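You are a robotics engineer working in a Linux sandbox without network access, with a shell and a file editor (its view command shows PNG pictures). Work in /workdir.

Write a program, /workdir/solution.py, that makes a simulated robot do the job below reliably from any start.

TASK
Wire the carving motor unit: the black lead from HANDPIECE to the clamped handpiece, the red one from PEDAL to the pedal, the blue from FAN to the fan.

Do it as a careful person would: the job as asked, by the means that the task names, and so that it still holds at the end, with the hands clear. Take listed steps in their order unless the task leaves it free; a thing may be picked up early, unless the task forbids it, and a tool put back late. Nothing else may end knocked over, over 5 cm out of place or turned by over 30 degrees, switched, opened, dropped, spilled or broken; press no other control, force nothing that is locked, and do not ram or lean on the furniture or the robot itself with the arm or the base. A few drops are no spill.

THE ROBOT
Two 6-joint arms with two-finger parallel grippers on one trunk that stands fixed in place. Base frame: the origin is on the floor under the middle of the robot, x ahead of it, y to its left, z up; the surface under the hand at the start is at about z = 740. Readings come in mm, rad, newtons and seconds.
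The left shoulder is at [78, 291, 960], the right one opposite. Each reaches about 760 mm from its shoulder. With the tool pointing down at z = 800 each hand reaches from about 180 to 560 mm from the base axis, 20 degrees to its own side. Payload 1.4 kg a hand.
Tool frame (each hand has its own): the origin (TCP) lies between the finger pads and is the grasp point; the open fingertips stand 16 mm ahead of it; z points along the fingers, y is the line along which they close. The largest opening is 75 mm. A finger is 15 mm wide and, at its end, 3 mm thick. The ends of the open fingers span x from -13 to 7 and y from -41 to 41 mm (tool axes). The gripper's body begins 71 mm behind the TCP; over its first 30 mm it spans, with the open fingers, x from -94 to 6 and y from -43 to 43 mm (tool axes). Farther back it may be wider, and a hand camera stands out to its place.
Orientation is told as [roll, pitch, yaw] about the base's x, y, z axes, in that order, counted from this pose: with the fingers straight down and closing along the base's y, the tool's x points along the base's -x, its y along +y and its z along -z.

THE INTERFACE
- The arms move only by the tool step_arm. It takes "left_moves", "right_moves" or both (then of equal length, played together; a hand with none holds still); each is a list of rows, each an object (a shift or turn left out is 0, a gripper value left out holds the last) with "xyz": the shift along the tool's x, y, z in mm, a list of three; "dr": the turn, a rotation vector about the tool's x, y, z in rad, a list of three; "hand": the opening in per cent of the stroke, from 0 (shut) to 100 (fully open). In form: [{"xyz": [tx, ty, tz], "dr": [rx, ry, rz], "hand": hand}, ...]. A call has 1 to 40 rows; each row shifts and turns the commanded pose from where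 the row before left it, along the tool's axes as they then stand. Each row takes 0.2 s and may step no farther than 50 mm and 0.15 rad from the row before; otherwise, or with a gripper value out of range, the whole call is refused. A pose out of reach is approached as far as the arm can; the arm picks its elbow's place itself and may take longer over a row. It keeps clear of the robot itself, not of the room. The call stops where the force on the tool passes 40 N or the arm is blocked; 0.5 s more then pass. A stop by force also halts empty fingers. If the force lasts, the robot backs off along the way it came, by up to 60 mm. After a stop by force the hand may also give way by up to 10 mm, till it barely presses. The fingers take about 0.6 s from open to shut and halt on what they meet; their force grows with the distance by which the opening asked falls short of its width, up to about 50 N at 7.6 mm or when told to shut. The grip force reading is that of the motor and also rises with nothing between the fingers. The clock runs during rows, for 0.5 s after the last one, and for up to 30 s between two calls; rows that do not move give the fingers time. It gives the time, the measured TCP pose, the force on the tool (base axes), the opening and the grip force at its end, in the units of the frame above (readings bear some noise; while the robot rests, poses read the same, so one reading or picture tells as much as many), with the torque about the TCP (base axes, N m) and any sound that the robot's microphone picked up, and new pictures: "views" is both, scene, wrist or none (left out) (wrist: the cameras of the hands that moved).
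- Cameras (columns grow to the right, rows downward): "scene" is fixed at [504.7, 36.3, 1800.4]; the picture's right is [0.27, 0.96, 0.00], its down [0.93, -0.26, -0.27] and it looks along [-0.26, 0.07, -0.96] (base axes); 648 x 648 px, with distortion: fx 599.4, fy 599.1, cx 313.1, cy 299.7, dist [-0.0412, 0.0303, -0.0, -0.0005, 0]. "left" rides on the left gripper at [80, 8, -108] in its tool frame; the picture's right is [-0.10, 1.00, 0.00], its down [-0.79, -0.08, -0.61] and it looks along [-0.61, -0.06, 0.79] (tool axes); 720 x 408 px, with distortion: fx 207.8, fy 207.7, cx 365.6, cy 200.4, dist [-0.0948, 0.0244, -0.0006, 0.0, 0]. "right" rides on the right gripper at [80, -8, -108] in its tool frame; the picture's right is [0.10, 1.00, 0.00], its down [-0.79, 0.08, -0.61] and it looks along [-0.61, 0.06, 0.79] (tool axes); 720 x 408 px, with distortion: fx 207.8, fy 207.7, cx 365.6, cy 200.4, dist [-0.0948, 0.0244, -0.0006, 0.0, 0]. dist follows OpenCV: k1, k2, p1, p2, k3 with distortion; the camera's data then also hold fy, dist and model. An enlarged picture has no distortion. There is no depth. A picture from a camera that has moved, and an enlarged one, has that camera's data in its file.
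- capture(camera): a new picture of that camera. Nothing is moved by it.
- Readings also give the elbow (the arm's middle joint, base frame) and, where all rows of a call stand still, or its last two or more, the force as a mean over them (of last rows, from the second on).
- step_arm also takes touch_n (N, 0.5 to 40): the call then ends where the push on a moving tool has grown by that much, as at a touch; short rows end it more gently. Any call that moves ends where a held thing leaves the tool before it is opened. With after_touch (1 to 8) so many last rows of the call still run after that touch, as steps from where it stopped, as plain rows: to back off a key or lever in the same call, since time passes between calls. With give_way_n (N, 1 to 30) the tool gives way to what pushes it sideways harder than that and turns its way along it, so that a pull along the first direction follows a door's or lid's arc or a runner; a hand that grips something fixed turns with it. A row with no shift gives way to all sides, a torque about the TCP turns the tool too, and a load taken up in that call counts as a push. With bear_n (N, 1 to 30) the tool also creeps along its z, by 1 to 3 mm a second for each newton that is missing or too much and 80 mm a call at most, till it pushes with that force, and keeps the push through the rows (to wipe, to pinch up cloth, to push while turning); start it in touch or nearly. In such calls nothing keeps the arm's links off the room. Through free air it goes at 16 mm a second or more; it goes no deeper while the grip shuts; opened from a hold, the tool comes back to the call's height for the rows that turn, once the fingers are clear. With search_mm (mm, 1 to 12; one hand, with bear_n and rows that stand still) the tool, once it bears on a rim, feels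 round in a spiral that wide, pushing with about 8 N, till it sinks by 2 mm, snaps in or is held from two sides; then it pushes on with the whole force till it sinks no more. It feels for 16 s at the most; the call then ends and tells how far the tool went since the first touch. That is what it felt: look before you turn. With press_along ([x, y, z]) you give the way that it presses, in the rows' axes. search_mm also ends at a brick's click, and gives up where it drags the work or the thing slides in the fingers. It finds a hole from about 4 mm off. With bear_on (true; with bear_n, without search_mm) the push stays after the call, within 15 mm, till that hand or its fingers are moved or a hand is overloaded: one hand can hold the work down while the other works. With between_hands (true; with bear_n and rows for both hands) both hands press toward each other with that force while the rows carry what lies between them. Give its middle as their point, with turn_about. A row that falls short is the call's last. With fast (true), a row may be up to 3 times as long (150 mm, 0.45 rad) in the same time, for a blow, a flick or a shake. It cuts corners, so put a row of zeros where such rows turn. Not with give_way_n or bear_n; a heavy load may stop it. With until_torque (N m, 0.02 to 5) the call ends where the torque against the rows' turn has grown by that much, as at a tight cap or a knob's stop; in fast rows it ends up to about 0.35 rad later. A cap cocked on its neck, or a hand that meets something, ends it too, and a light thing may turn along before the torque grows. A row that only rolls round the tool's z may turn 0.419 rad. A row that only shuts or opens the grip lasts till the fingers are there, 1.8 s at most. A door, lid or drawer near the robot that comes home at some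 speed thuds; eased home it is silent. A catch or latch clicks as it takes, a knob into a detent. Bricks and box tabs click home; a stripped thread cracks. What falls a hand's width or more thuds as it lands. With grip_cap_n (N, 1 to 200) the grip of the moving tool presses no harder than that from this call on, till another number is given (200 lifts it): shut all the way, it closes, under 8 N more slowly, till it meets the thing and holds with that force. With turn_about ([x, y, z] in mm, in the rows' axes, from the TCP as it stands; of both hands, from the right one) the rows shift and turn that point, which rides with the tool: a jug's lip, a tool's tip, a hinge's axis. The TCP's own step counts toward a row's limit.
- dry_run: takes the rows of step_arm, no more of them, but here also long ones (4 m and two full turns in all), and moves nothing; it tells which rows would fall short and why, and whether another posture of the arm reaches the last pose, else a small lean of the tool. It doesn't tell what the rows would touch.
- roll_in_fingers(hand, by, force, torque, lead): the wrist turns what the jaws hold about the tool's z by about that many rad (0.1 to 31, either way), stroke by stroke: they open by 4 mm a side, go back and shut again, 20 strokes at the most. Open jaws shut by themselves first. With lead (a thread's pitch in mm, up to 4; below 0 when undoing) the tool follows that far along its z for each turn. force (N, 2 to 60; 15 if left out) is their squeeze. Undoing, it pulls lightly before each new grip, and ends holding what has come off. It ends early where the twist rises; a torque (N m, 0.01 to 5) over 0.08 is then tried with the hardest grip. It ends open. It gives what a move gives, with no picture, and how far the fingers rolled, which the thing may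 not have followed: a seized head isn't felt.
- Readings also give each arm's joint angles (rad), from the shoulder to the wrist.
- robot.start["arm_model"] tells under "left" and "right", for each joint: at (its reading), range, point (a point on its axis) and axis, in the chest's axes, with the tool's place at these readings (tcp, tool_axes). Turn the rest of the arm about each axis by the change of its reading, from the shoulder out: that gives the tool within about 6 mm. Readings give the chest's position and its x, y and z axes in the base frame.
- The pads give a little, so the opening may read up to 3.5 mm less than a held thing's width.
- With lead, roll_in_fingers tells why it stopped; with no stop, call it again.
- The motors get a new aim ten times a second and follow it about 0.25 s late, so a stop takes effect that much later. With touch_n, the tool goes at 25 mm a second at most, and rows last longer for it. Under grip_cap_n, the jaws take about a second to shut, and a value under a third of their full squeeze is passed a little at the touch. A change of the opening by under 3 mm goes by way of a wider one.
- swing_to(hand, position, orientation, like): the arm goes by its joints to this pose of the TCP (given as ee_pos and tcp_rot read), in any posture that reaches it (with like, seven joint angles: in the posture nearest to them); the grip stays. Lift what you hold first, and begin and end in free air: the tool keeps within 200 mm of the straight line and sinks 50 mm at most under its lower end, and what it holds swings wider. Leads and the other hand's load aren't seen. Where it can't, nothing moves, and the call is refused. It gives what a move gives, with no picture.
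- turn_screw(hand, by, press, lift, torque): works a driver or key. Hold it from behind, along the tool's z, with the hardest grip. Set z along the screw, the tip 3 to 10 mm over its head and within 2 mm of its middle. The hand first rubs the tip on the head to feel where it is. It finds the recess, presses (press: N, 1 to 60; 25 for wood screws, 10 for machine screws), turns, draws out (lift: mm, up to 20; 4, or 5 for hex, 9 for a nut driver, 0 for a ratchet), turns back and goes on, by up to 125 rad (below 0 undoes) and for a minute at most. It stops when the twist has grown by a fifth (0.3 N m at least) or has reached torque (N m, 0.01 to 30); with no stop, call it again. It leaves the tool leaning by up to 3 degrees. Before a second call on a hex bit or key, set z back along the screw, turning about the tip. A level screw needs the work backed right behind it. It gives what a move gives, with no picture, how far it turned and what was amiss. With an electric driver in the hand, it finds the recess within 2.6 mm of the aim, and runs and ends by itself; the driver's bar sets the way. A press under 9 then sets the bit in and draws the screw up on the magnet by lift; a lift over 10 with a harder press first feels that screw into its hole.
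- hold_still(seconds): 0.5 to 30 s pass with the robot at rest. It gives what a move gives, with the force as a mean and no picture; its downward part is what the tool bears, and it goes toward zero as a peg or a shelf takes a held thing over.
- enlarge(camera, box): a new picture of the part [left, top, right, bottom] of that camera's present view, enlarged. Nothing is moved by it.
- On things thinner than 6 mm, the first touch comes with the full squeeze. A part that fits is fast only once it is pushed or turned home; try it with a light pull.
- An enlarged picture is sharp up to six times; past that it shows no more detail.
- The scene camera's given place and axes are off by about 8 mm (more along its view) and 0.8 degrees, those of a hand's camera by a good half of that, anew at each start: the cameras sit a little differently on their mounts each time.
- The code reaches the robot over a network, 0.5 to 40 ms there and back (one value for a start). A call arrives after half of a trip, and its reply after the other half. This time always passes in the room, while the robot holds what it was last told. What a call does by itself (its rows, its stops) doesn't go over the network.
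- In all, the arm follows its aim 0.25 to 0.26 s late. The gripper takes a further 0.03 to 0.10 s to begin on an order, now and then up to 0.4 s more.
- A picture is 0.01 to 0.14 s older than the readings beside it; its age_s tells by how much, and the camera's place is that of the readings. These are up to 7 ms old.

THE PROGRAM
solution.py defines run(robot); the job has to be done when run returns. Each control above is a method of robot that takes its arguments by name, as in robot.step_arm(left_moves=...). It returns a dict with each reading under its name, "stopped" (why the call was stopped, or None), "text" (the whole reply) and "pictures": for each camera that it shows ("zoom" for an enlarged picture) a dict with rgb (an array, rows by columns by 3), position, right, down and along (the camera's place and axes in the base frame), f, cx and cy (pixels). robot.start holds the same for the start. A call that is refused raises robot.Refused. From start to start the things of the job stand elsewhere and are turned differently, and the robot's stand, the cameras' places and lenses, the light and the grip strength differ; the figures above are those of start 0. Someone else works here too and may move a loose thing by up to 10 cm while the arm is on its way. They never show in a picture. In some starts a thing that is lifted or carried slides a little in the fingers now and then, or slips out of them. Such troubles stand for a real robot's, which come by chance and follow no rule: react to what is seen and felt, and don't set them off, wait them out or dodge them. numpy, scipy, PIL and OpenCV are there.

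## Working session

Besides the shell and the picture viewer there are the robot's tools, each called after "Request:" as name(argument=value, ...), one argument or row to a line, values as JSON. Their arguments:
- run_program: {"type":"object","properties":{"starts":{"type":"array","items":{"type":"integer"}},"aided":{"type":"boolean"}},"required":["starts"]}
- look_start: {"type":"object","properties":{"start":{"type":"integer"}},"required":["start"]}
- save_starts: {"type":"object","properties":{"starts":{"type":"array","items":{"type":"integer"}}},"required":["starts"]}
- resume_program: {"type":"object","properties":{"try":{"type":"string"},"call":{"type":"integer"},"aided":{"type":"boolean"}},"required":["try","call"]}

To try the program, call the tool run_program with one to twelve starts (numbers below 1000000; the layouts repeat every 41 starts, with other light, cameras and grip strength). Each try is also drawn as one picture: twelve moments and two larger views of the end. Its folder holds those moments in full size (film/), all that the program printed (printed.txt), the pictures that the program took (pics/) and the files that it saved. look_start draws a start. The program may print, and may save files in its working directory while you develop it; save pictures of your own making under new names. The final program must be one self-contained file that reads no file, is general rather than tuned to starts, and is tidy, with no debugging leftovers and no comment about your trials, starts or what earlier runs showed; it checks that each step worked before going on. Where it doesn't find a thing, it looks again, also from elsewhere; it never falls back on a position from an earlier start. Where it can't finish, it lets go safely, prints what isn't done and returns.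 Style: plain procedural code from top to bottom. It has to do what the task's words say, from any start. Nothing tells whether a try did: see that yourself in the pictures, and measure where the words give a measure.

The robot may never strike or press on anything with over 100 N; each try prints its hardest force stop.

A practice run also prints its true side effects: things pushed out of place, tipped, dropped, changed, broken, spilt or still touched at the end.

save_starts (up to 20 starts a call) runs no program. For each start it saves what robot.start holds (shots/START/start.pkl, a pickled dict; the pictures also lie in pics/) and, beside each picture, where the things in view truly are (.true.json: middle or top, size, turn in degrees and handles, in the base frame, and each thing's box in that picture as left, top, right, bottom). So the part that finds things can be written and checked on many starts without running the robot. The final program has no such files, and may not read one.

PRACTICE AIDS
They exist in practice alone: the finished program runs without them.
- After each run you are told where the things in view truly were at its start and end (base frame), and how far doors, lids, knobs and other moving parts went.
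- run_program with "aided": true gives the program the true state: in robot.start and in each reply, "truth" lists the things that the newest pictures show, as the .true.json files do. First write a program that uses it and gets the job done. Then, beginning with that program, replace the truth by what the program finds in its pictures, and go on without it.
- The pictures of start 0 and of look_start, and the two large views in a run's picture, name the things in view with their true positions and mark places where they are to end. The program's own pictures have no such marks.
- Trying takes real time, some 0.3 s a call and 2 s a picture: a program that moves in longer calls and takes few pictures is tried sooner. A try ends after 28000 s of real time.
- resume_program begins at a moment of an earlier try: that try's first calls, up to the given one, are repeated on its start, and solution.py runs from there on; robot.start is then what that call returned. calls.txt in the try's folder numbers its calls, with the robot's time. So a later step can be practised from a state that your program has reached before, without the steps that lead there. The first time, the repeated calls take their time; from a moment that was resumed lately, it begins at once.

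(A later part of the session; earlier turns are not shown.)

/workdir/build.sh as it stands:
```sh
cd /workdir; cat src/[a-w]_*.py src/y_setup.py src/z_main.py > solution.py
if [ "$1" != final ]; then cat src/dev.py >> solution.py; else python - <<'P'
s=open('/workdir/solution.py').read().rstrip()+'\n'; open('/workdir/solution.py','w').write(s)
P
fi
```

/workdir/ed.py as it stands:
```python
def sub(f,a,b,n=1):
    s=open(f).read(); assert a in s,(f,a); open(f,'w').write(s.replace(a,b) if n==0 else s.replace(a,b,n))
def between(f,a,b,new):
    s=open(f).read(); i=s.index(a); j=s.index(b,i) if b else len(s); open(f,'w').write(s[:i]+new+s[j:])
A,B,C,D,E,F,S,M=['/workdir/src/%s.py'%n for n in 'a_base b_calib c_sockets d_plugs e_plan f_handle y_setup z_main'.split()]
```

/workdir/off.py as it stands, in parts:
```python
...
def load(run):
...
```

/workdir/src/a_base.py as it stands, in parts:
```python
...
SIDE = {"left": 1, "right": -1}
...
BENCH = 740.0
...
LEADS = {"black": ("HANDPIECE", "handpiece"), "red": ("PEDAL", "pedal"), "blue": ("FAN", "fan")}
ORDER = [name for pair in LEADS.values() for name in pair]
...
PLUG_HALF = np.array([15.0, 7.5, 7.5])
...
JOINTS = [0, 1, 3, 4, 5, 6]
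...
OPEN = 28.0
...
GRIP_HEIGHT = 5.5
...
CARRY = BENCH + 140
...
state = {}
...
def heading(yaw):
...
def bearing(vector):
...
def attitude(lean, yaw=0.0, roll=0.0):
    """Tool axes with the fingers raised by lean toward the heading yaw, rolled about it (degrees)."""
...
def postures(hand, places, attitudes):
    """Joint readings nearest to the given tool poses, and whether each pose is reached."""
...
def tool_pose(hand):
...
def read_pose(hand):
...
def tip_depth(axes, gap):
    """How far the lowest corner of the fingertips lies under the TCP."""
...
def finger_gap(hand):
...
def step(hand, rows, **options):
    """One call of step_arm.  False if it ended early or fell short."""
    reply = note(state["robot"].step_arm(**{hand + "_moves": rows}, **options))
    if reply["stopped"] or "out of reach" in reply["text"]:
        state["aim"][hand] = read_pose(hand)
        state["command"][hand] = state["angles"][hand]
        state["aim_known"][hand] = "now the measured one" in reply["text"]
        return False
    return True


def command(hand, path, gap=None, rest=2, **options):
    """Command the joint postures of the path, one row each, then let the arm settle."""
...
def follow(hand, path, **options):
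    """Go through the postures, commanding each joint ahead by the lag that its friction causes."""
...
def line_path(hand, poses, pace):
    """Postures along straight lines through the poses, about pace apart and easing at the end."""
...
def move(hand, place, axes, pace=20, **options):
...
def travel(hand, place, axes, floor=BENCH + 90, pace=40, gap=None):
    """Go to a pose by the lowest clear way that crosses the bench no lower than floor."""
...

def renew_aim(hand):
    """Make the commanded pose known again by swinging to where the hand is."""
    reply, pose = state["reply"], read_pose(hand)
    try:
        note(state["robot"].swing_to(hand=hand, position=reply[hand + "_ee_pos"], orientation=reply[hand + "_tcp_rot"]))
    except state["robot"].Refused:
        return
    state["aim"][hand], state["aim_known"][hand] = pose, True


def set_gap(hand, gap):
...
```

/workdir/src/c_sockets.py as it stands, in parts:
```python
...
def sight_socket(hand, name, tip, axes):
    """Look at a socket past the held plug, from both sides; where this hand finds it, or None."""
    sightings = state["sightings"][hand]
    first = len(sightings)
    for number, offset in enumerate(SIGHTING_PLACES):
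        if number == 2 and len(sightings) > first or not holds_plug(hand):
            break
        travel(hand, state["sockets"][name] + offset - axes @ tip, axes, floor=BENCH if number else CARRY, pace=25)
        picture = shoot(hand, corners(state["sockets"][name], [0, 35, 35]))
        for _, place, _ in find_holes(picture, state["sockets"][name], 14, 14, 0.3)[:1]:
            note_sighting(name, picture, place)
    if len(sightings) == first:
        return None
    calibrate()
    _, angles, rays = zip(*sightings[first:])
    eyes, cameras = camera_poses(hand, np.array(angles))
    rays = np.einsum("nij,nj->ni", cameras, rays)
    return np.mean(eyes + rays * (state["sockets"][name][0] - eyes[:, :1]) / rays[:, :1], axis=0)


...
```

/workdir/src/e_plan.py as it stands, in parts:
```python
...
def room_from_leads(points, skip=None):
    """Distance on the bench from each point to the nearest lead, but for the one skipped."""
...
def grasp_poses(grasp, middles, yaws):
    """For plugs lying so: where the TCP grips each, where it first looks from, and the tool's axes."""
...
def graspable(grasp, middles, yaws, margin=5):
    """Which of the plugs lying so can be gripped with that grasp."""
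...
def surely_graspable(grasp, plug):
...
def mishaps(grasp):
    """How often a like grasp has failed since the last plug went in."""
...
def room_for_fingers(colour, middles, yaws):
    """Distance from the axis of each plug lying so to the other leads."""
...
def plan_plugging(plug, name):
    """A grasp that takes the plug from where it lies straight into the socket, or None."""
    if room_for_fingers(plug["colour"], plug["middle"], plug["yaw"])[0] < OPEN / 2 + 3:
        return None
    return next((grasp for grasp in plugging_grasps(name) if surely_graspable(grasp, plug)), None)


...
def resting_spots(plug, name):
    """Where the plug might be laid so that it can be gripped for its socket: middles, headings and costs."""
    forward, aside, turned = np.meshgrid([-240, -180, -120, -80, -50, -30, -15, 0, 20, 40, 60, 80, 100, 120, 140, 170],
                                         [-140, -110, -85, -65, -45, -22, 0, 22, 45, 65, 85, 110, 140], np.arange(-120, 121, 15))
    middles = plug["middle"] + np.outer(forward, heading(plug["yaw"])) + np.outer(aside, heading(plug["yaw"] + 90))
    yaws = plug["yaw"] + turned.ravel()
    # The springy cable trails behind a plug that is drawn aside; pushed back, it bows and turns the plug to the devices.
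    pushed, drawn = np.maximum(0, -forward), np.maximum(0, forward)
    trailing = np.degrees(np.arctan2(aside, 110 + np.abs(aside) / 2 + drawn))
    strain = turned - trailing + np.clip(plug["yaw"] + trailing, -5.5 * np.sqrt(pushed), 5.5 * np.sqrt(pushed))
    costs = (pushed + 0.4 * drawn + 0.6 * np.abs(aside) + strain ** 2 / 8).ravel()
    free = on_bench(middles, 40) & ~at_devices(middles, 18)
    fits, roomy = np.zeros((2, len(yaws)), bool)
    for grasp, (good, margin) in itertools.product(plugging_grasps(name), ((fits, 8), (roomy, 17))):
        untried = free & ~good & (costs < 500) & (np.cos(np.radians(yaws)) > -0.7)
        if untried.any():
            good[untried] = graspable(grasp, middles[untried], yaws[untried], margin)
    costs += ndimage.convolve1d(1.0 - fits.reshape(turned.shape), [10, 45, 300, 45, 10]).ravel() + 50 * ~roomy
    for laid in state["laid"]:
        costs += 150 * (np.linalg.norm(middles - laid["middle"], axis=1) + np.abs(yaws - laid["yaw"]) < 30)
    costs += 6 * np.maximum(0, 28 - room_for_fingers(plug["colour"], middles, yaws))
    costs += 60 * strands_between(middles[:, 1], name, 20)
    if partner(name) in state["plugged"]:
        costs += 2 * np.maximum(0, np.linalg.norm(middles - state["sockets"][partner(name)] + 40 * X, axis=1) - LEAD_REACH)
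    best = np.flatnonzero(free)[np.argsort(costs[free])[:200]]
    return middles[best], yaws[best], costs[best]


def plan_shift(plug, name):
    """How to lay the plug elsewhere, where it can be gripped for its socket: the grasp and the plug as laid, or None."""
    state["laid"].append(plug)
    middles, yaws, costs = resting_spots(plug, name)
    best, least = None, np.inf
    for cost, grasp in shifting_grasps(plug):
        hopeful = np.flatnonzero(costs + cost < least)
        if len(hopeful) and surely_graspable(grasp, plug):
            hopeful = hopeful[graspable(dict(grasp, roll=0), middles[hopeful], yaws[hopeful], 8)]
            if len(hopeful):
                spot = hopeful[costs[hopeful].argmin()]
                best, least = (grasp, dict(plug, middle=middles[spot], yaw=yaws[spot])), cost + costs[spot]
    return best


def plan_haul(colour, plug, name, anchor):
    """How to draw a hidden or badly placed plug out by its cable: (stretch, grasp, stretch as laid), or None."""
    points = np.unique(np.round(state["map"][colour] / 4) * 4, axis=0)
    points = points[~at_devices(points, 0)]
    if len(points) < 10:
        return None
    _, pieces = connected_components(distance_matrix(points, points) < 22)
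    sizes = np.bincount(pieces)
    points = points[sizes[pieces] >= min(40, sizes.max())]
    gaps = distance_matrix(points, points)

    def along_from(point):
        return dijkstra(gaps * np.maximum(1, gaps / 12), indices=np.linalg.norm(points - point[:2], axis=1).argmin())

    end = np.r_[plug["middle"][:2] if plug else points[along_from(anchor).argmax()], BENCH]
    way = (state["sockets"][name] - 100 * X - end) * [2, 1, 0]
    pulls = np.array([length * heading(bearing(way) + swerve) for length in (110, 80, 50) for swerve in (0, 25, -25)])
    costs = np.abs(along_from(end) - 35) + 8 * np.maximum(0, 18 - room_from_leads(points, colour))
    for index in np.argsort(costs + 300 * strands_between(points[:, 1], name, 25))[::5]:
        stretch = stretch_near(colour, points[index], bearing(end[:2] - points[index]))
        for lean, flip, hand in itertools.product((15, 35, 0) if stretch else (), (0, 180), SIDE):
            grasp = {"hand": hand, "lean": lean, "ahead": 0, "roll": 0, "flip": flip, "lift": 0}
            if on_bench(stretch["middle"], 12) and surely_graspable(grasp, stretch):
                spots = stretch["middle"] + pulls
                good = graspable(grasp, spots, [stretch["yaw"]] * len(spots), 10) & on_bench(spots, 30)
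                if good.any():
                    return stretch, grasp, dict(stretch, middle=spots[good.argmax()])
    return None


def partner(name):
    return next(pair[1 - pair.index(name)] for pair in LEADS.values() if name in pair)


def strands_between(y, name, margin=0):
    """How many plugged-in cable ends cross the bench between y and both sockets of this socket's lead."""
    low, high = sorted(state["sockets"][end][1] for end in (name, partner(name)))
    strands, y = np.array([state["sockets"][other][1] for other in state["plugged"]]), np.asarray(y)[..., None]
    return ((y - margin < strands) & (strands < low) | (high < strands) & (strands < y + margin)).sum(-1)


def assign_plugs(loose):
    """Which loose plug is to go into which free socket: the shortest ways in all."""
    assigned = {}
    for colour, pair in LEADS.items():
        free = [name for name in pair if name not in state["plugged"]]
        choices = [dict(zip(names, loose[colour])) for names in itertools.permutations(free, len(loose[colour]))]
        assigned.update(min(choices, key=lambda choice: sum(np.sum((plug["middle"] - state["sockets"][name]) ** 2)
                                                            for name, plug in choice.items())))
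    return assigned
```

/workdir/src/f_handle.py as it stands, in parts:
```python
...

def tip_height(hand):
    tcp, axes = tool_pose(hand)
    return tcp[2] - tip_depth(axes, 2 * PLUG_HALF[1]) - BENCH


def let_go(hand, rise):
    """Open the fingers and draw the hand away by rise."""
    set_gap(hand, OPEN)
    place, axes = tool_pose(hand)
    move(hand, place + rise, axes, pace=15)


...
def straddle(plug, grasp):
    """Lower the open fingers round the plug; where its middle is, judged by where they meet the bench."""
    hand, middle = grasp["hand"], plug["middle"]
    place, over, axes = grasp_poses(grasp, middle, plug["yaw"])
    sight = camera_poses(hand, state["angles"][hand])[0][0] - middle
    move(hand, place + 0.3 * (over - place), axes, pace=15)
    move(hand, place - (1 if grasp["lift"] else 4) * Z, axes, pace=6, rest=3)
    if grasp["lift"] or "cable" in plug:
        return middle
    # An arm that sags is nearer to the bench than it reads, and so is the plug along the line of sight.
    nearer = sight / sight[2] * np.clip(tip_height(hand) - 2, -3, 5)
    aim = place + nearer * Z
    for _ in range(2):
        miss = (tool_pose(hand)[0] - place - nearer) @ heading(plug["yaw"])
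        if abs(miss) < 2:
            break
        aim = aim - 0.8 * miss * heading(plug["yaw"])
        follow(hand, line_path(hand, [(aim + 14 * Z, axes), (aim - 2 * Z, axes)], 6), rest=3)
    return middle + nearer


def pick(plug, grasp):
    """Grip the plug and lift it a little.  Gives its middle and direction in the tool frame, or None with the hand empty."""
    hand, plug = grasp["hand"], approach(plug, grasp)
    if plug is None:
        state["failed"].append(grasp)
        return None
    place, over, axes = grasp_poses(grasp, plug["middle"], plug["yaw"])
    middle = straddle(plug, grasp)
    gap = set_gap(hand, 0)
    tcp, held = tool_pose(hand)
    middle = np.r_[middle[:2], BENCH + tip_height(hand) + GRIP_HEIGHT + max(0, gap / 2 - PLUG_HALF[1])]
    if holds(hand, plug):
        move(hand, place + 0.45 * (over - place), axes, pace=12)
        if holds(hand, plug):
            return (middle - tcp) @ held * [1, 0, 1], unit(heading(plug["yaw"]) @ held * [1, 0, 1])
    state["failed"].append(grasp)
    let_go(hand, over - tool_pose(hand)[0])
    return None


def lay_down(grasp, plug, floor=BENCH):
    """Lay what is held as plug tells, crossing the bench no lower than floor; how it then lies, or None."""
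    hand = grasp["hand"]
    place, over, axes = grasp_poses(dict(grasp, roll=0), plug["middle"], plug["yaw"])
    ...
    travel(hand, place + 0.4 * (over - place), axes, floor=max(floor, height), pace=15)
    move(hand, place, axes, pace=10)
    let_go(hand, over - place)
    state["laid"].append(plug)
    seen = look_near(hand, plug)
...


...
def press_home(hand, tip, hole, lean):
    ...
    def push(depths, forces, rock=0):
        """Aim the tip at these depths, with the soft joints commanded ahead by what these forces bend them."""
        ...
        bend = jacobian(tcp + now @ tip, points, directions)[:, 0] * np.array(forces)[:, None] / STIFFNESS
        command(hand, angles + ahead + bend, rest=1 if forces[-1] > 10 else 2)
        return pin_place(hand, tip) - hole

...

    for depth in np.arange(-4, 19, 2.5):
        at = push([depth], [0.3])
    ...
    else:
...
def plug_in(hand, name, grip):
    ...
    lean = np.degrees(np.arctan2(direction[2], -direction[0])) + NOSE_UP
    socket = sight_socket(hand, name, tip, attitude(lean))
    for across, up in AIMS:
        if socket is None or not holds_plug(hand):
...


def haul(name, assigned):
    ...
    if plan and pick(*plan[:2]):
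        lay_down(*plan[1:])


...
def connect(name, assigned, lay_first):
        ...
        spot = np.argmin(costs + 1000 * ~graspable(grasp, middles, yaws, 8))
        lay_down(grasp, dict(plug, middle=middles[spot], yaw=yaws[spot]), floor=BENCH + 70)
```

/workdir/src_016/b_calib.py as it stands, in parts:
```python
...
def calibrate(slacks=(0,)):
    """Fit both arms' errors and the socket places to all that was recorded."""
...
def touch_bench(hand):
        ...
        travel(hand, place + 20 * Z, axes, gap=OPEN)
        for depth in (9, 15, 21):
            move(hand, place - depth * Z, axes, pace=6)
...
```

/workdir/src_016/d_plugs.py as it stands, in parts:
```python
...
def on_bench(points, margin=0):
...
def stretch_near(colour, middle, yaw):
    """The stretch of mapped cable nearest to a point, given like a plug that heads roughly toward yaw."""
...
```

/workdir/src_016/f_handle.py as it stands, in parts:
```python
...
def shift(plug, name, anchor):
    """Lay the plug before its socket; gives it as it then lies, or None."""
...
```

View /workdir/tmp/m.png

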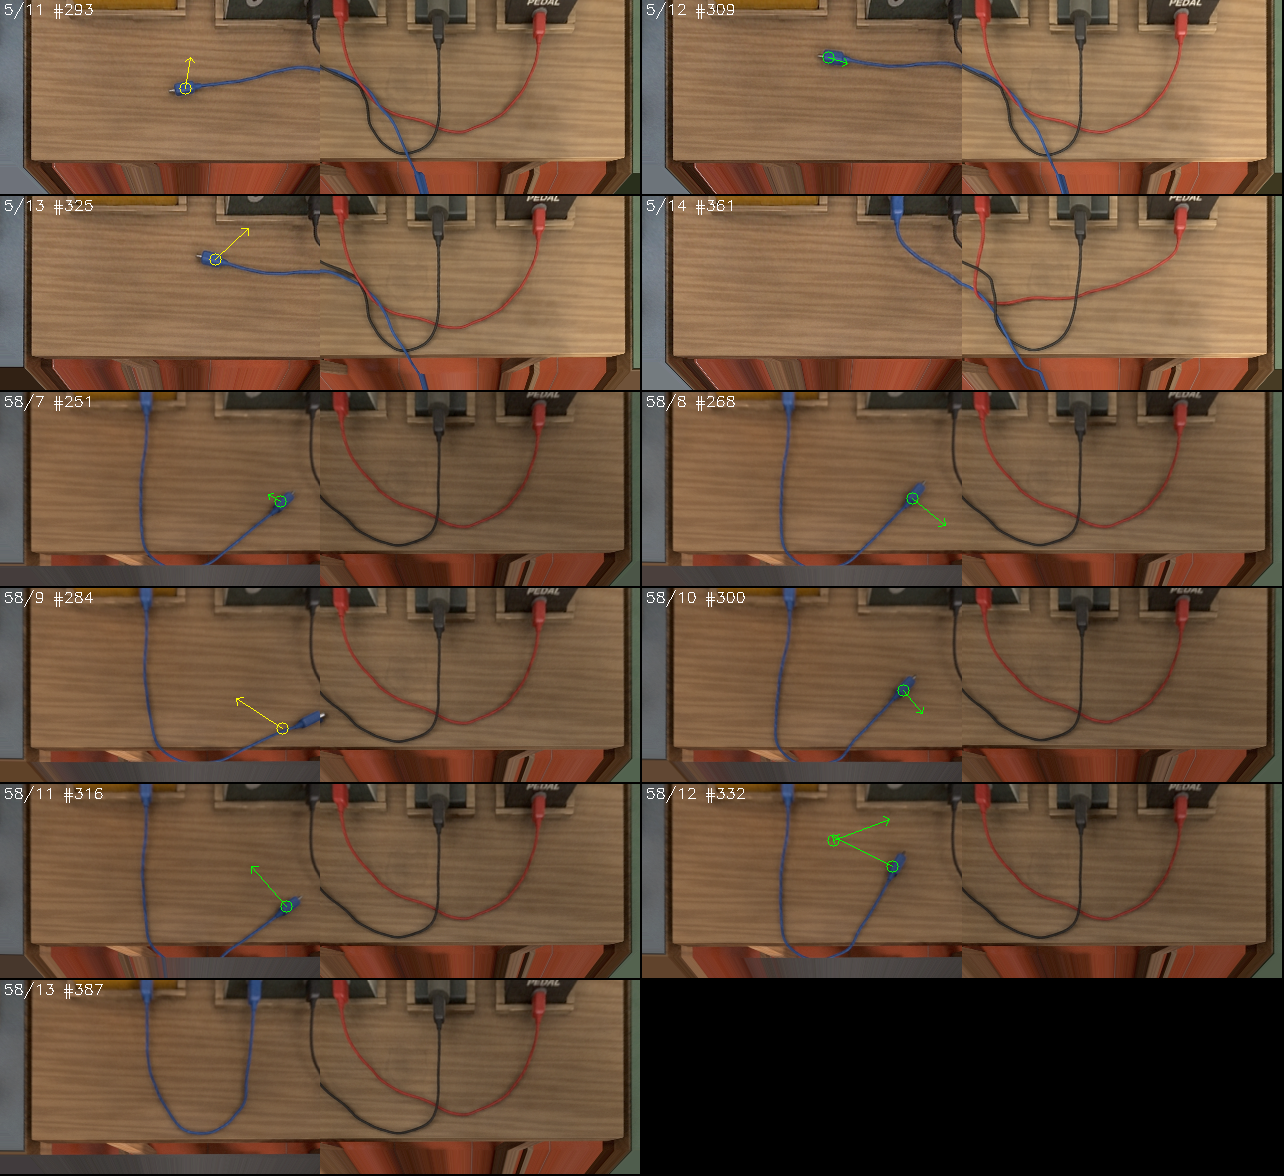

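```bash
cd /workdir && cat > e3.py <<'EOF'
exec(open('ed.py').read())
between(F,'def tip_height','def let_go','')
sub(A,'def renew_aim','''def carry(hand, place, axes, pace):
    """Take a plug to a pose, the higher the farther it goes, so that its cable doesn't shove the other plug."""
    distance = np.linalg.norm((place - tool_pose(hand)[0])[:2])
    travel(hand, place, axes, floor=min(CARRY, BENCH + 30 + 0.55 * distance), pace=pace)


def tip_height(hand):
    tcp, axes = tool_pose(hand)
    return tcp[2] - tip_depth(axes, 2 * PLUG_HALF[1]) - BENCH


def touch_down(hand, place, axes):
    """Lower the hand by small steps, from just over place, till the fingertips rest lightly on something."""
    move(hand, place + 4 * Z, axes, pace=6)
    path, _ = postures(hand, place + np.outer(np.arange(4, -21, -3), Z), [axes] * 9)
    path += state["command"][hand] - path[0]
    for higher, lower in zip(path, path[1:]):
        before = tip_height(hand)
        if not command(hand, [lower], rest=1):
            return bool(state["reply"]["stopped"])
        if before - tip_height(hand) < 1.3:
            return command(hand, [higher], rest=0)
    return False


def renew_aim''')
between(B,'        for depth in (9','    calibrate()\n\n\n','''        if touch_down(hand, place + 4 * Z, axes):
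            state["touches"][hand].append((state["angles"][hand], finger_gap(hand)))
''')
between(F,'    move(hand, place - (1 if','def pick','''    if grasp["lift"]:
        move(hand, place - Z, axes, pace=6)
        return middle
    touch_down(hand, place, axes)
    # An arm that sags is nearer to the bench than it reads, and so is the plug along the line of sight.
    level = tip_height(hand)
    nearer = sight / sight[2] * np.clip(level - 1.5, -3, 5) * [1, 1, 0]
    aim = place + level * Z
    for _ in range(0 if "cable" in plug else 2):
        miss = (tool_pose(hand)[0] - place - nearer) @ heading(plug["yaw"])
        if abs(miss) < 2:
            break
        aim = aim - 0.7 * miss * heading(plug["yaw"])
        follow(hand, line_path(hand, [(aim + 14 * Z, axes), (aim, axes)], 6), rest=3)
    return np.r_[(middle + nearer)[:2], BENCH + level + GRIP_HEIGHT]


''')
sub(F,'''    gap = set_gap(hand, 0)
    tcp, held = tool_pose(hand)
    middle = np.r_[middle[:2], BENCH + tip_height(hand) + GRIP_HEIGHT + max(0, gap / 2 - PLUG_HALF[1])]
''','''    set_gap(hand, 0)
    tcp, held = tool_pose(hand)
''')
between(F,'def lay_down','    move(hand, place, axes, pace=10)','''def lay_down(grasp, plug, hoist=0):
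    """Lay what is held as plug tells, first hoisting it over that place if asked; how it then lies, or None."""
    hand = grasp["hand"]
    place, over, axes = grasp_poses(dict(grasp, roll=0), plug["middle"], plug["yaw"])
    carry(hand, place + 0.4 * (over - place), axes, pace=15)
    if hoist:
        move(hand, over + hoist * Z, axes, pace=15)
''')
sub(F,'yaw=yaws[spot]), floor=BENCH + 70)','yaw=yaws[spot]))')
sub(F,'        lay_down(*plan[1:])','        lay_down(*plan[1:], hoist=0 if name in assigned else 50)')
sub(C,'''travel(hand, state["sockets"][name] + offset - axes @ tip, axes, floor=BENCH if number else CARRY, pace=25)''','''carry(hand, state["sockets"][name] + offset - axes @ tip, axes, pace=25)''')
sub(F,'rest=1 if forces[-1] > 10 else 2','rest=1')
between(F,'    for depth in np.arange(-4','    else:\n        return False','''    at = push([-4], [0.3])
    for depth in np.arange(-1.5, 22, 2.5):
        before, at = at, push([depth], [0.3])
        if depth - at[0] > 2 and at[0] - before[0] < 1.2:
            break
''')
sub(F,'''    socket = sight_socket(hand, name, tip, attitude(lean))
''','''    leans = lean - np.array([0, 2, 4, 6])
    lean = leans[postures(hand, state["sockets"][name] - 25 * X - attitude(leans) @ tip, attitude(leans))[1].argmax()]
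    socket = sight_socket(hand, name, tip, attitude(lean))
''')
sub(E,'''    if room_for_fingers(plug["colour"], plug["middle"], plug["yaw"])[0] < OPEN / 2 + 3:
''','''    if room_for_fingers(plug["colour"], plug["middle"], plug["yaw"])[0] < OPEN / 2 + 3 - 5 * len(state["laid"]):
''')
sub(E,'''    """A grasp that takes the plug from where it lies straight into the socket, or None."""''','''    """A grasp that takes the plug straight into the socket, or None.  Other leads matter less after each shift."""''')
sub(E,'''    costs = (pushed + 0.4 * drawn + 0.6 * np.abs(aside) + strain ** 2 / 8).ravel()''','''    anchored = partner(name) in state["plugged"]
    costs = (pushed + 0.4 * drawn + 0.6 * np.abs(aside) + strain ** 2 / (3 if anchored else 8)).ravel()''')
sub(E,'''[10, 45, 300, 45, 10]).ravel() + 50 * ~roomy
''','''[10, 45, 60, 45, 10]).ravel() + 50 * ~roomy
    costs += 2 * ~fits * np.linalg.norm(middles - state["sockets"][name] + 55 * X, axis=1)
''')
sub(E,'''    if partner(name) in state["plugged"]:
        costs''','''    if anchored:
        costs''')
between(E,'    end = np.r_[plug["middle"][:2] if plug','def partner','''    end = np.r_[plug["middle"][:2] if plug else points[along_from(anchor).argmax()], BENCH]
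    way = (state["sockets"][name] - 70 * X - end) * [2, 1, 0]
    wanted = 100 if plug else 220
    lengths, swerves, turns = np.array(list(itertools.product(wanted * np.array([1, 0.75, 0.5, 0.3]), range(-50, 51, 25),
                                                              (0, 30, -30, 60, -60)))).T
    pulls = np.array([length * heading(bearing(way) + swerve) for length, swerve in zip(lengths, swerves)])
    costs = np.abs(along_from(end) - 35) + 8 * np.maximum(0, 18 - room_from_leads(points, colour))
    costs += 300 * strands_between(points[:, 1], name, 25) * on_bench(end, 10)
    best, least = None, np.inf
    for index in np.argsort(costs)[::5]:
        stretch = stretch_near(colour, points[index], bearing(end[:2] - points[index]))
        if costs[index] > least or not stretch or not on_bench(stretch["middle"], 12):
            continue
        spots = stretch["middle"] + pulls
        taut = np.linalg.norm(spots - anchor, axis=1) - np.linalg.norm(stretch["middle"] - anchor)
        totals = costs[index] + 1.5 * (wanted - lengths) + np.abs(swerves) + np.abs(turns) / 2
        totals += 2 * np.maximum(0, taut) * (partner(name) in state["plugged"])
        for lean, flip, hand in itertools.product((15, 35, 0), (0, 180), SIDE):
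            grasp = {"hand": hand, "lean": lean, "ahead": 0, "roll": 0, "flip": flip, "lift": 0}
            hopeful = np.flatnonzero((totals + 40 * mishaps(grasp) < least) & on_bench(spots, 30))
            if len(hopeful) and surely_graspable(grasp, stretch):
                hopeful = hopeful[graspable(grasp, spots[hopeful], stretch["yaw"] + turns[hopeful], 10)]
                if len(hopeful):
                    spot = hopeful[totals[hopeful].argmin()]
                    least = totals[spot] + 40 * mishaps(grasp)
                    best = stretch, grasp, dict(stretch, middle=spots[spot], yaw=stretch["yaw"] + turns[spot])
    return best


''')
between(E,'def assign_plugs',None,'''def assign_plugs(loose):
    """Which loose plug is to go into which free socket: the shortest ways in all.  An unseen plug lies beyond its cable."""
    assigned = {}
    for colour, pair in LEADS.items():
        free = [name for name in pair if name not in state["plugged"]]
        places = [plug["middle"][:2] for plug in loose[colour]]
        if len(state["map"][colour]):
            places.append(np.median(state["map"][colour], axis=0))
        names = min(itertools.permutations(free), key=lambda names: sum(np.sum((place - state["sockets"][name][:2]) ** 2)
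                                                                        for name, place in zip(names, places)))
        assigned.update(zip(names, loose[colour]))
    return assigned


''')
EOF
python e3.py; cat >> t32.py <<'EOF'
    for n in [n for n in ORDER if n not in A and n not in state['plugged']]:
        c=[c for c,p in LEADS.items() if n in p][0]; t=time.time()
        r=plan_haul(c,None,n,A[partner(n)]['middle'] if partner(n) in A else state['sockets'][partner(n)]-40*X); print(run,k,'unseen',n,r and (r[0]['middle'],round(r[0]['yaw']),list(r[1].values()),r[2]['middle'],round(r[2]['yaw'])),'%.1fs'%(time.time()-t))
EOF
python t32.py 018.58:7,8,9,12 018.5:11,14,16 018.6:7 017.17:4 017.4:6; cat > t33.py <<'EOF'
exec(open('off.py').read())
d,pics=load('018_start6')
for e in d['log']:
    if e['kind']=='call' and e['n'] in (260,261,262,263): print(np.array2string(np.array(e['reply']['left_joint angles'])[JOINTS],precision=3),np.array2string(e['command']['left'],precision=3),e['reply']['left_contact_force'])
print(np.array2string(state['lag']['left'],precision=3))
EOF
python t33.py
```

```text
018.58 7 FAN [263. 138.] -45.0 (['left', 0, 2.0, 12, 0, 2.5], [247.0, 123.0], -75.0) 2.2s
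018.58 8 FAN [275. 153.] -37.5 (['left', 0, 2.0, 0, 0, 4.0], [261.0, 136.0], -67.5) 2.0s
018.58 9 FAN [231.  98.] -64.5 (['left', 0, 2.0, 0, 0, 4.0], [265.0, 26.0], -79.5) 1.8s
018.58 12 FAN [306. 180.] -28.5 (['left', 30, 5.0, -24, 0, 1.0], [358.0, 277.0], 16.5) 1.5s
018.5 11 fan [344. 185.] 99.0 (['right', 30, 5.0, 0, 0, 4.0], [391.0, 177.0], 54.0) 1.0s
018.5 11 unseen FAN (array([ 285.7, -147.6,  747.5]), -164, ['left', 0, 0, 0, 0, 0], array([283. ,  72.4, 747.5]), -164) 0.3s
018.5 14 unseen fan (array([273.3, -88.3, 747.5]), -161, ['left', 15, 0, 0, 0, 0], array([343.5, 120.2, 747.5]), -131) 0.8s
018.5 16 unseen fan (array([284.4, -69. , 747.5]), -170, ['left', 0, 0, 0, 0, 0], array([358.4, 138.2, 747.5]), -140) 0.4s
018.6 7 fan [302. 224.] 93.0 (['left', 15, 3.5, 0, 0, 4.0], [366.0, 227.0], 63.0) 0.9s
018.6 7 unseen FAN (array([282. , -81.6, 747.5]), -115, ['right', 35, 0, 0, 180, 0], array([404. , 101.5, 747.5]), -115) 0.5s
017.17 4 PEDAL [362.  84.] 51.0 None 1.5s
   haul (array([339.1,  58. , 747.5]), ['right', 35, 0, 0, 0, 0], array([262.6,  -6.4, 747.5]))
017.17 4 unseen FAN (array([214.8,  54.1, 747.5]), -120, ['left', 0, 0, 0, 180, 0], array([234.3, 273.2, 747.5]), -120) 0.7s
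017.4 6 FAN [445. -43.] -24.0 None 1.7s
   haul (array([366.7, -17.4, 747.5]), ['left', 15, 0, 0, 0, 0], array([359. ,  82.3, 747.5]))
[ 0.377  0.515  2.508 -0.78   1.901  0.173] [ 0.398  0.474  2.5   -0.712  1.85   0.193] [-3.4, 0.7, 3.1]
[ 0.4    0.51   2.503 -0.759  1.92   0.19 ] [ 0.419  0.467  2.495 -0.685  1.864  0.214] [-1.6, 0.6, 1.8]
[ 0.398  0.499  2.501 -0.742  1.913  0.202] [ 0.421  0.457  2.494 -0.672  1.863  0.22 ] [-2.4, 1.0, 1.6]
[ 0.4    0.492  2.505 -0.733  1.916  0.206] [ 0.421  0.452  2.494 -0.664  1.863  0.225] [-3.2, 0.9, 1.5]
[[0.007 0.013 0.016 0.003 0.016 0.007]
 [0.005 0.031 0.007 0.025 0.015 0.014]]
```

```bash
cd /workdir && cat > t33.py <<'EOF'
exec(open('off.py').read())
d,pics=load('018_start6')
for e in d['log']:
    if e['kind']=='call' and e['n'] in list(range(244,261))+[290,296] and 'left_moves' in e['args']: 
        q=np.array(e['reply']['left_joint angles'])[JOINTS]
        print(e['n'],e['stack'][-6:-3],np.array2string(q,precision=2),((e['command']['left']-q)*1000).astype(int),[l[:230] for l in e['reply']['text'].split('\n') if not l.startswith(('time', 'left_', 'right_', 'chest', 'stops so far'))])
EOF
python t33.py | tr -s ' '
```

```text
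244 ['let_go', 'move', 'follow'] [0.17 0.34 2.04 0.71 1.88 1.26] [ 5 -34 -37 46 -49 -31] ["left joints allow a turn about the tool's z of: [3.491, -0.698]"]
246 ['approach', 'travel', 'follow'] [0.56 0.47 2.01 0.88 2.42 1.8 ] [ 22 -37 -9 18 -26 -26] ["left joints allow a turn about the tool's z of: [4.014, -0.175]"]
248 ['straddle', 'move', 'follow'] [0.56 0.61 2.08 0.66 2.41 1.77] [ 26 -41 25 -3 -62 -42] ["left joints allow a turn about the tool's z of: [4.014, -0.175]"]
249 ['straddle', 'move', 'follow'] [0.56 0.66 2.09 0.63 2.44 1.76] [ 27 -9 30 -59 -91 -32] ["left joints allow a turn about the tool's z of: [4.014, -0.175]"]
250 ['g', 'straddle', 'follow'] [0.58 0.67 2.08 0.66 2.45 1.82] [ 31 -12 16 -50 -106 -14] ["left joints allow a turn about the tool's z of: [4.014, -0.175]"]
251 ['g', 'straddle', 'follow'] [0.59 0.68 2.06 0.69 2.44 1.84] [ 34 -16 25 -67 -98 -19] ["left joints allow a turn about the tool's z of: [4.014, -0.175]"]
252 ['connect', 'g', 'pick'] [0.59 0.68 2.06 0.66 2.44 1.84] [ 34 -16 24 -37 -105 -21] ["left joints allow a turn about the tool's z of: [4.014, -0.175]"]
253 ['pick', 'move', 'follow'] [0.55 0.58 2.09 0.71 2.4 1.77] [ 21 -76 13 22 -58 -41] ["left joints allow a turn about the tool's z of: [4.014, -0.175]"]
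254 ['draw_out', 'travel', 'follow'] [ 0.25 -0.08 1.75 1.2 2.39 1.15] [-33 -23 -49 -1 -72 -82] ["left joints allow a turn about the tool's z of: [3.491, -0.873]"]
255 ['draw_out', 'travel', 'follow'] [ 0.45 -0.15 1.92 0.61 1.92 0.24] [-16 -2 -56 23 -91 -14] ["left joints allow a turn about the tool's z of: [2.269, -1.745]"]
256 ['sight_socket', 'travel', 'follow'] [ 0.31 0.33 2.62 -0.7 1.85 0.13] [ 21 -45 7 45 -47 25] ["left joints allow a turn about the tool's z of: [2.269, -1.92]"]
258 ['sight_socket', 'travel', 'follow'] [ 0.49 0.37 2.48 -0.6 2.01 0.26] [ 30 -41 -13 72 -29 41] ["left joints allow a turn about the tool's z of: [2.443, -1.745]"]
260 ['g', 'line_up', 'follow'] [ 0.38 0.52 2.51 -0.78 1.9 0.17] [ 21 -40 -8 67 -50 20] ["left joints allow a turn about the tool's z of: [2.269, -1.92]"]
290 ['lay_down', 'travel', 'follow'] [ 0.43 0.39 2.6 -0.61 1.91 0.26] [ 31 -46 5 47 -54 41] ["left joints allow a turn about the tool's z of: [2.443, -1.745]"]
```

```bash
cd /workdir && cat > t33.py <<'EOF'
exec(open('off.py').read())
d,pics=load('018_start6')
for e in d['log']:
    if e['kind']=='call' and 50<e['n']<245 and e['name'] in('step_arm','swing_to'): 
        q=np.array(e['reply']['left_joint angles'])[JOINTS]
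        x=[l[:150] for l in e['reply']['text'].split('\n') if not l.startswith(('time', 'left_', 'right_', 'chest', 'stops so far','heard')) and 'allow' not in l]
        if 'left_moves' in e['args'] or x or e['name']=='swing_to': print(e['n'],e['name'][:5],e['stack'][-6:-4],((e['command']['left']-q)*1000).astype(int),x)
EOF
python t33.py | tr -s ' '
```

```text
51 step_ ['map_bench', 'travel'] [ 4 18 -25 2 12 10] []
53 step_ ['park', 'travel'] [ 0 12 -20 13 -8 -10] []
76 step_ ['g', 'press_home'] [ 0 9 -10 9 -10 -9] ['stopped in row 3 (right hand): the arm was blocked; the commanded pose is now the measured one']
84 step_ ['map_bench', 'travel'] [ 5 10 -23 7 2 9] []
86 step_ ['park', 'travel'] [ -1 23 -29 20 -18 -19] []
91 step_ ['connect', 'g'] [ -1 23 -26 20 -18 -19] ['stopped in row 1 (right hand): the force on the tool passed its limit at 40 N (the readings are from after the stop); the commanded pose is now the me']
118 step_ ['map_bench', 'travel'] [ 0 2 -33 19 -10 -8] []
120 step_ ['park', 'travel'] [ -4 35 -45 30 -29 -28] []
145 step_ ['g', 'press_home'] [ -2 32 -34 29 -29 -26] ['stopped in row 3 (right hand): the arm was blocked; the commanded pose is now the measured one']
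153 step_ ['map_bench', 'travel'] [ 1 -6 -36 21 -27 -11] []
155 step_ ['park', 'travel'] [ -3 42 -50 36 -40 -32] []
169 step_ ['map_bench', 'travel'] [ -3 -3 -40 20 -29 -15] []
171 step_ ['park', 'travel'] [ -8 42 -52 38 -42 -36] []
185 step_ ['map_bench', 'travel'] [ 0 -2 -44 24 -24 -9] []
187 step_ ['park', 'travel'] [ -5 47 -56 41 -40 -38] []
204 step_ ['g', 'straddle'] [ -5 45 -47 39 -40 -38] ['stopped in row 7 (right hand): the force on the tool passed its limit at 40 N (the readings are from after the stop); the commanded pose is now the me']
232 step_ ['map_bench', 'travel'] [ 0 -18 -38 29 -42 -21] []
235 step_ ['approach', 'travel'] [ 6 -15 -7 32 -53 -20] []
237 step_ ['straddle', 'move'] [ 26 -24 -1 33 -60 -13] []
238 step_ ['straddle', 'move'] [ 35 0 7 -13 -76 -12] []
239 step_ ['connect', 'g'] [ 32 0 8 -15 -76 -12] []
240 step_ ['pick', 'move'] [ 18 -53 -24 51 -56 -39] []
241 step_ ['lay_down', 'travel'] [ 18 -8 -23 25 -64 -25] []
242 step_ ['lay_down', 'move'] [ 35 -1 8 6 -65 7] []
243 step_ ['connect', 'lay_down'] [ 38 -1 10 6 -68 7] []
244 step_ ['let_go', 'move'] [ 5 -34 -37 46 -49 -31] []
```

```bash
cd /workdir && cat > t33.py <<'EOF'
exec(open('off.py').read())
for run,h in (('018_start6','right'),('018_start60','right'),('017_start14','right')):
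  d,pics=load(run)
  for e in d['log']:
    if e['kind']=='call' and 50<e['n'] and e['name'] in('step_arm','swing_to'): 
        q=np.array(e['reply'][h+'_joint angles'])[JOINTS]
        if e['reply']['stopped']: print(e['n'],e['reply']['stopped'][17:44],end='; ')
        elif e['name']=='swing_to': print(e['n'],'swing',e['args']['hand'],end='; ')
        elif h+'_moves' in e['args'] and ('park' in e['stack']): print(e['n'],((e['command'][h]-q)*1000).astype(int))
  print()
EOF
python t33.py | tr -s ' '
```

```text
76 (right hand): the arm was b; 91 (right hand): the force on ; 145 (right hand): the arm was b; 204 (right hand): the force on ; 234 [-12 7 -10 5 -7 -10]
299 [ -8 13 -17 10 -4 -9]
306 (left hand): the force on t; 314 [ -9 28 -30 16 -10 -16]
358 [ -8 22 -27 15 -8 -12]
401 [-15 21 -28 16 -10 -18]

168 (right hand): the arm was b; 169 (right hand): the arm was b; 170 (right hand): the arm was b; 171 (right hand): the arm was b; 193 [ 6 29 -33 22 22 -4]
223 [ -2 32 -36 25 -1 -10]
239 (left hand): the force on t; 277 [ -8 44 -53 39 -11 -22]
293 [ -1 40 -40 30 -7 -19]
308 (left hand): the force on t; 338 [ -5 63 -55 32 -16 -31]

53 [ -3 14 -22 12 -11 -5]
99 [ -3 14 -23 11 -10 -9]
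111 [ 0 15 -19 9 -10 -5]
120 swing left; 124 [ -2 11 -13 7 -7 -7]
172 (left hand): the arm was bl; 182 [ -5 22 -19 10 -18 -15]
239 [ -4 18 -7 4 4 -13]
273 [-12 17 -12 15 -19 -23]
306 [-10 16 -18 20 -17 -22]
322 (left hand): the force on t; 324 (left hand): the force on t; 412 [-14 27 -29 27 -30 -26]
428 (left hand): the force on t; 459 [-20 23 -28 37 -41 -36]
```

```bash
cd /workdir && python - <<'EOF'
exec(open('ed.py').read())
between(A,'    if reply["stopped"] or "out of reach"','def command','''    upset = SIDE if reply["stopped"] else [hand] if "out of reach" in reply["text"] else []
    for each in upset:
        state["aim"][each], state["command"][each], state["aim_known"][each] = read_pose(each), state["angles"][each], False
    return not upset


''')
EOF
sh build.sh
```

```text
(no output)
```

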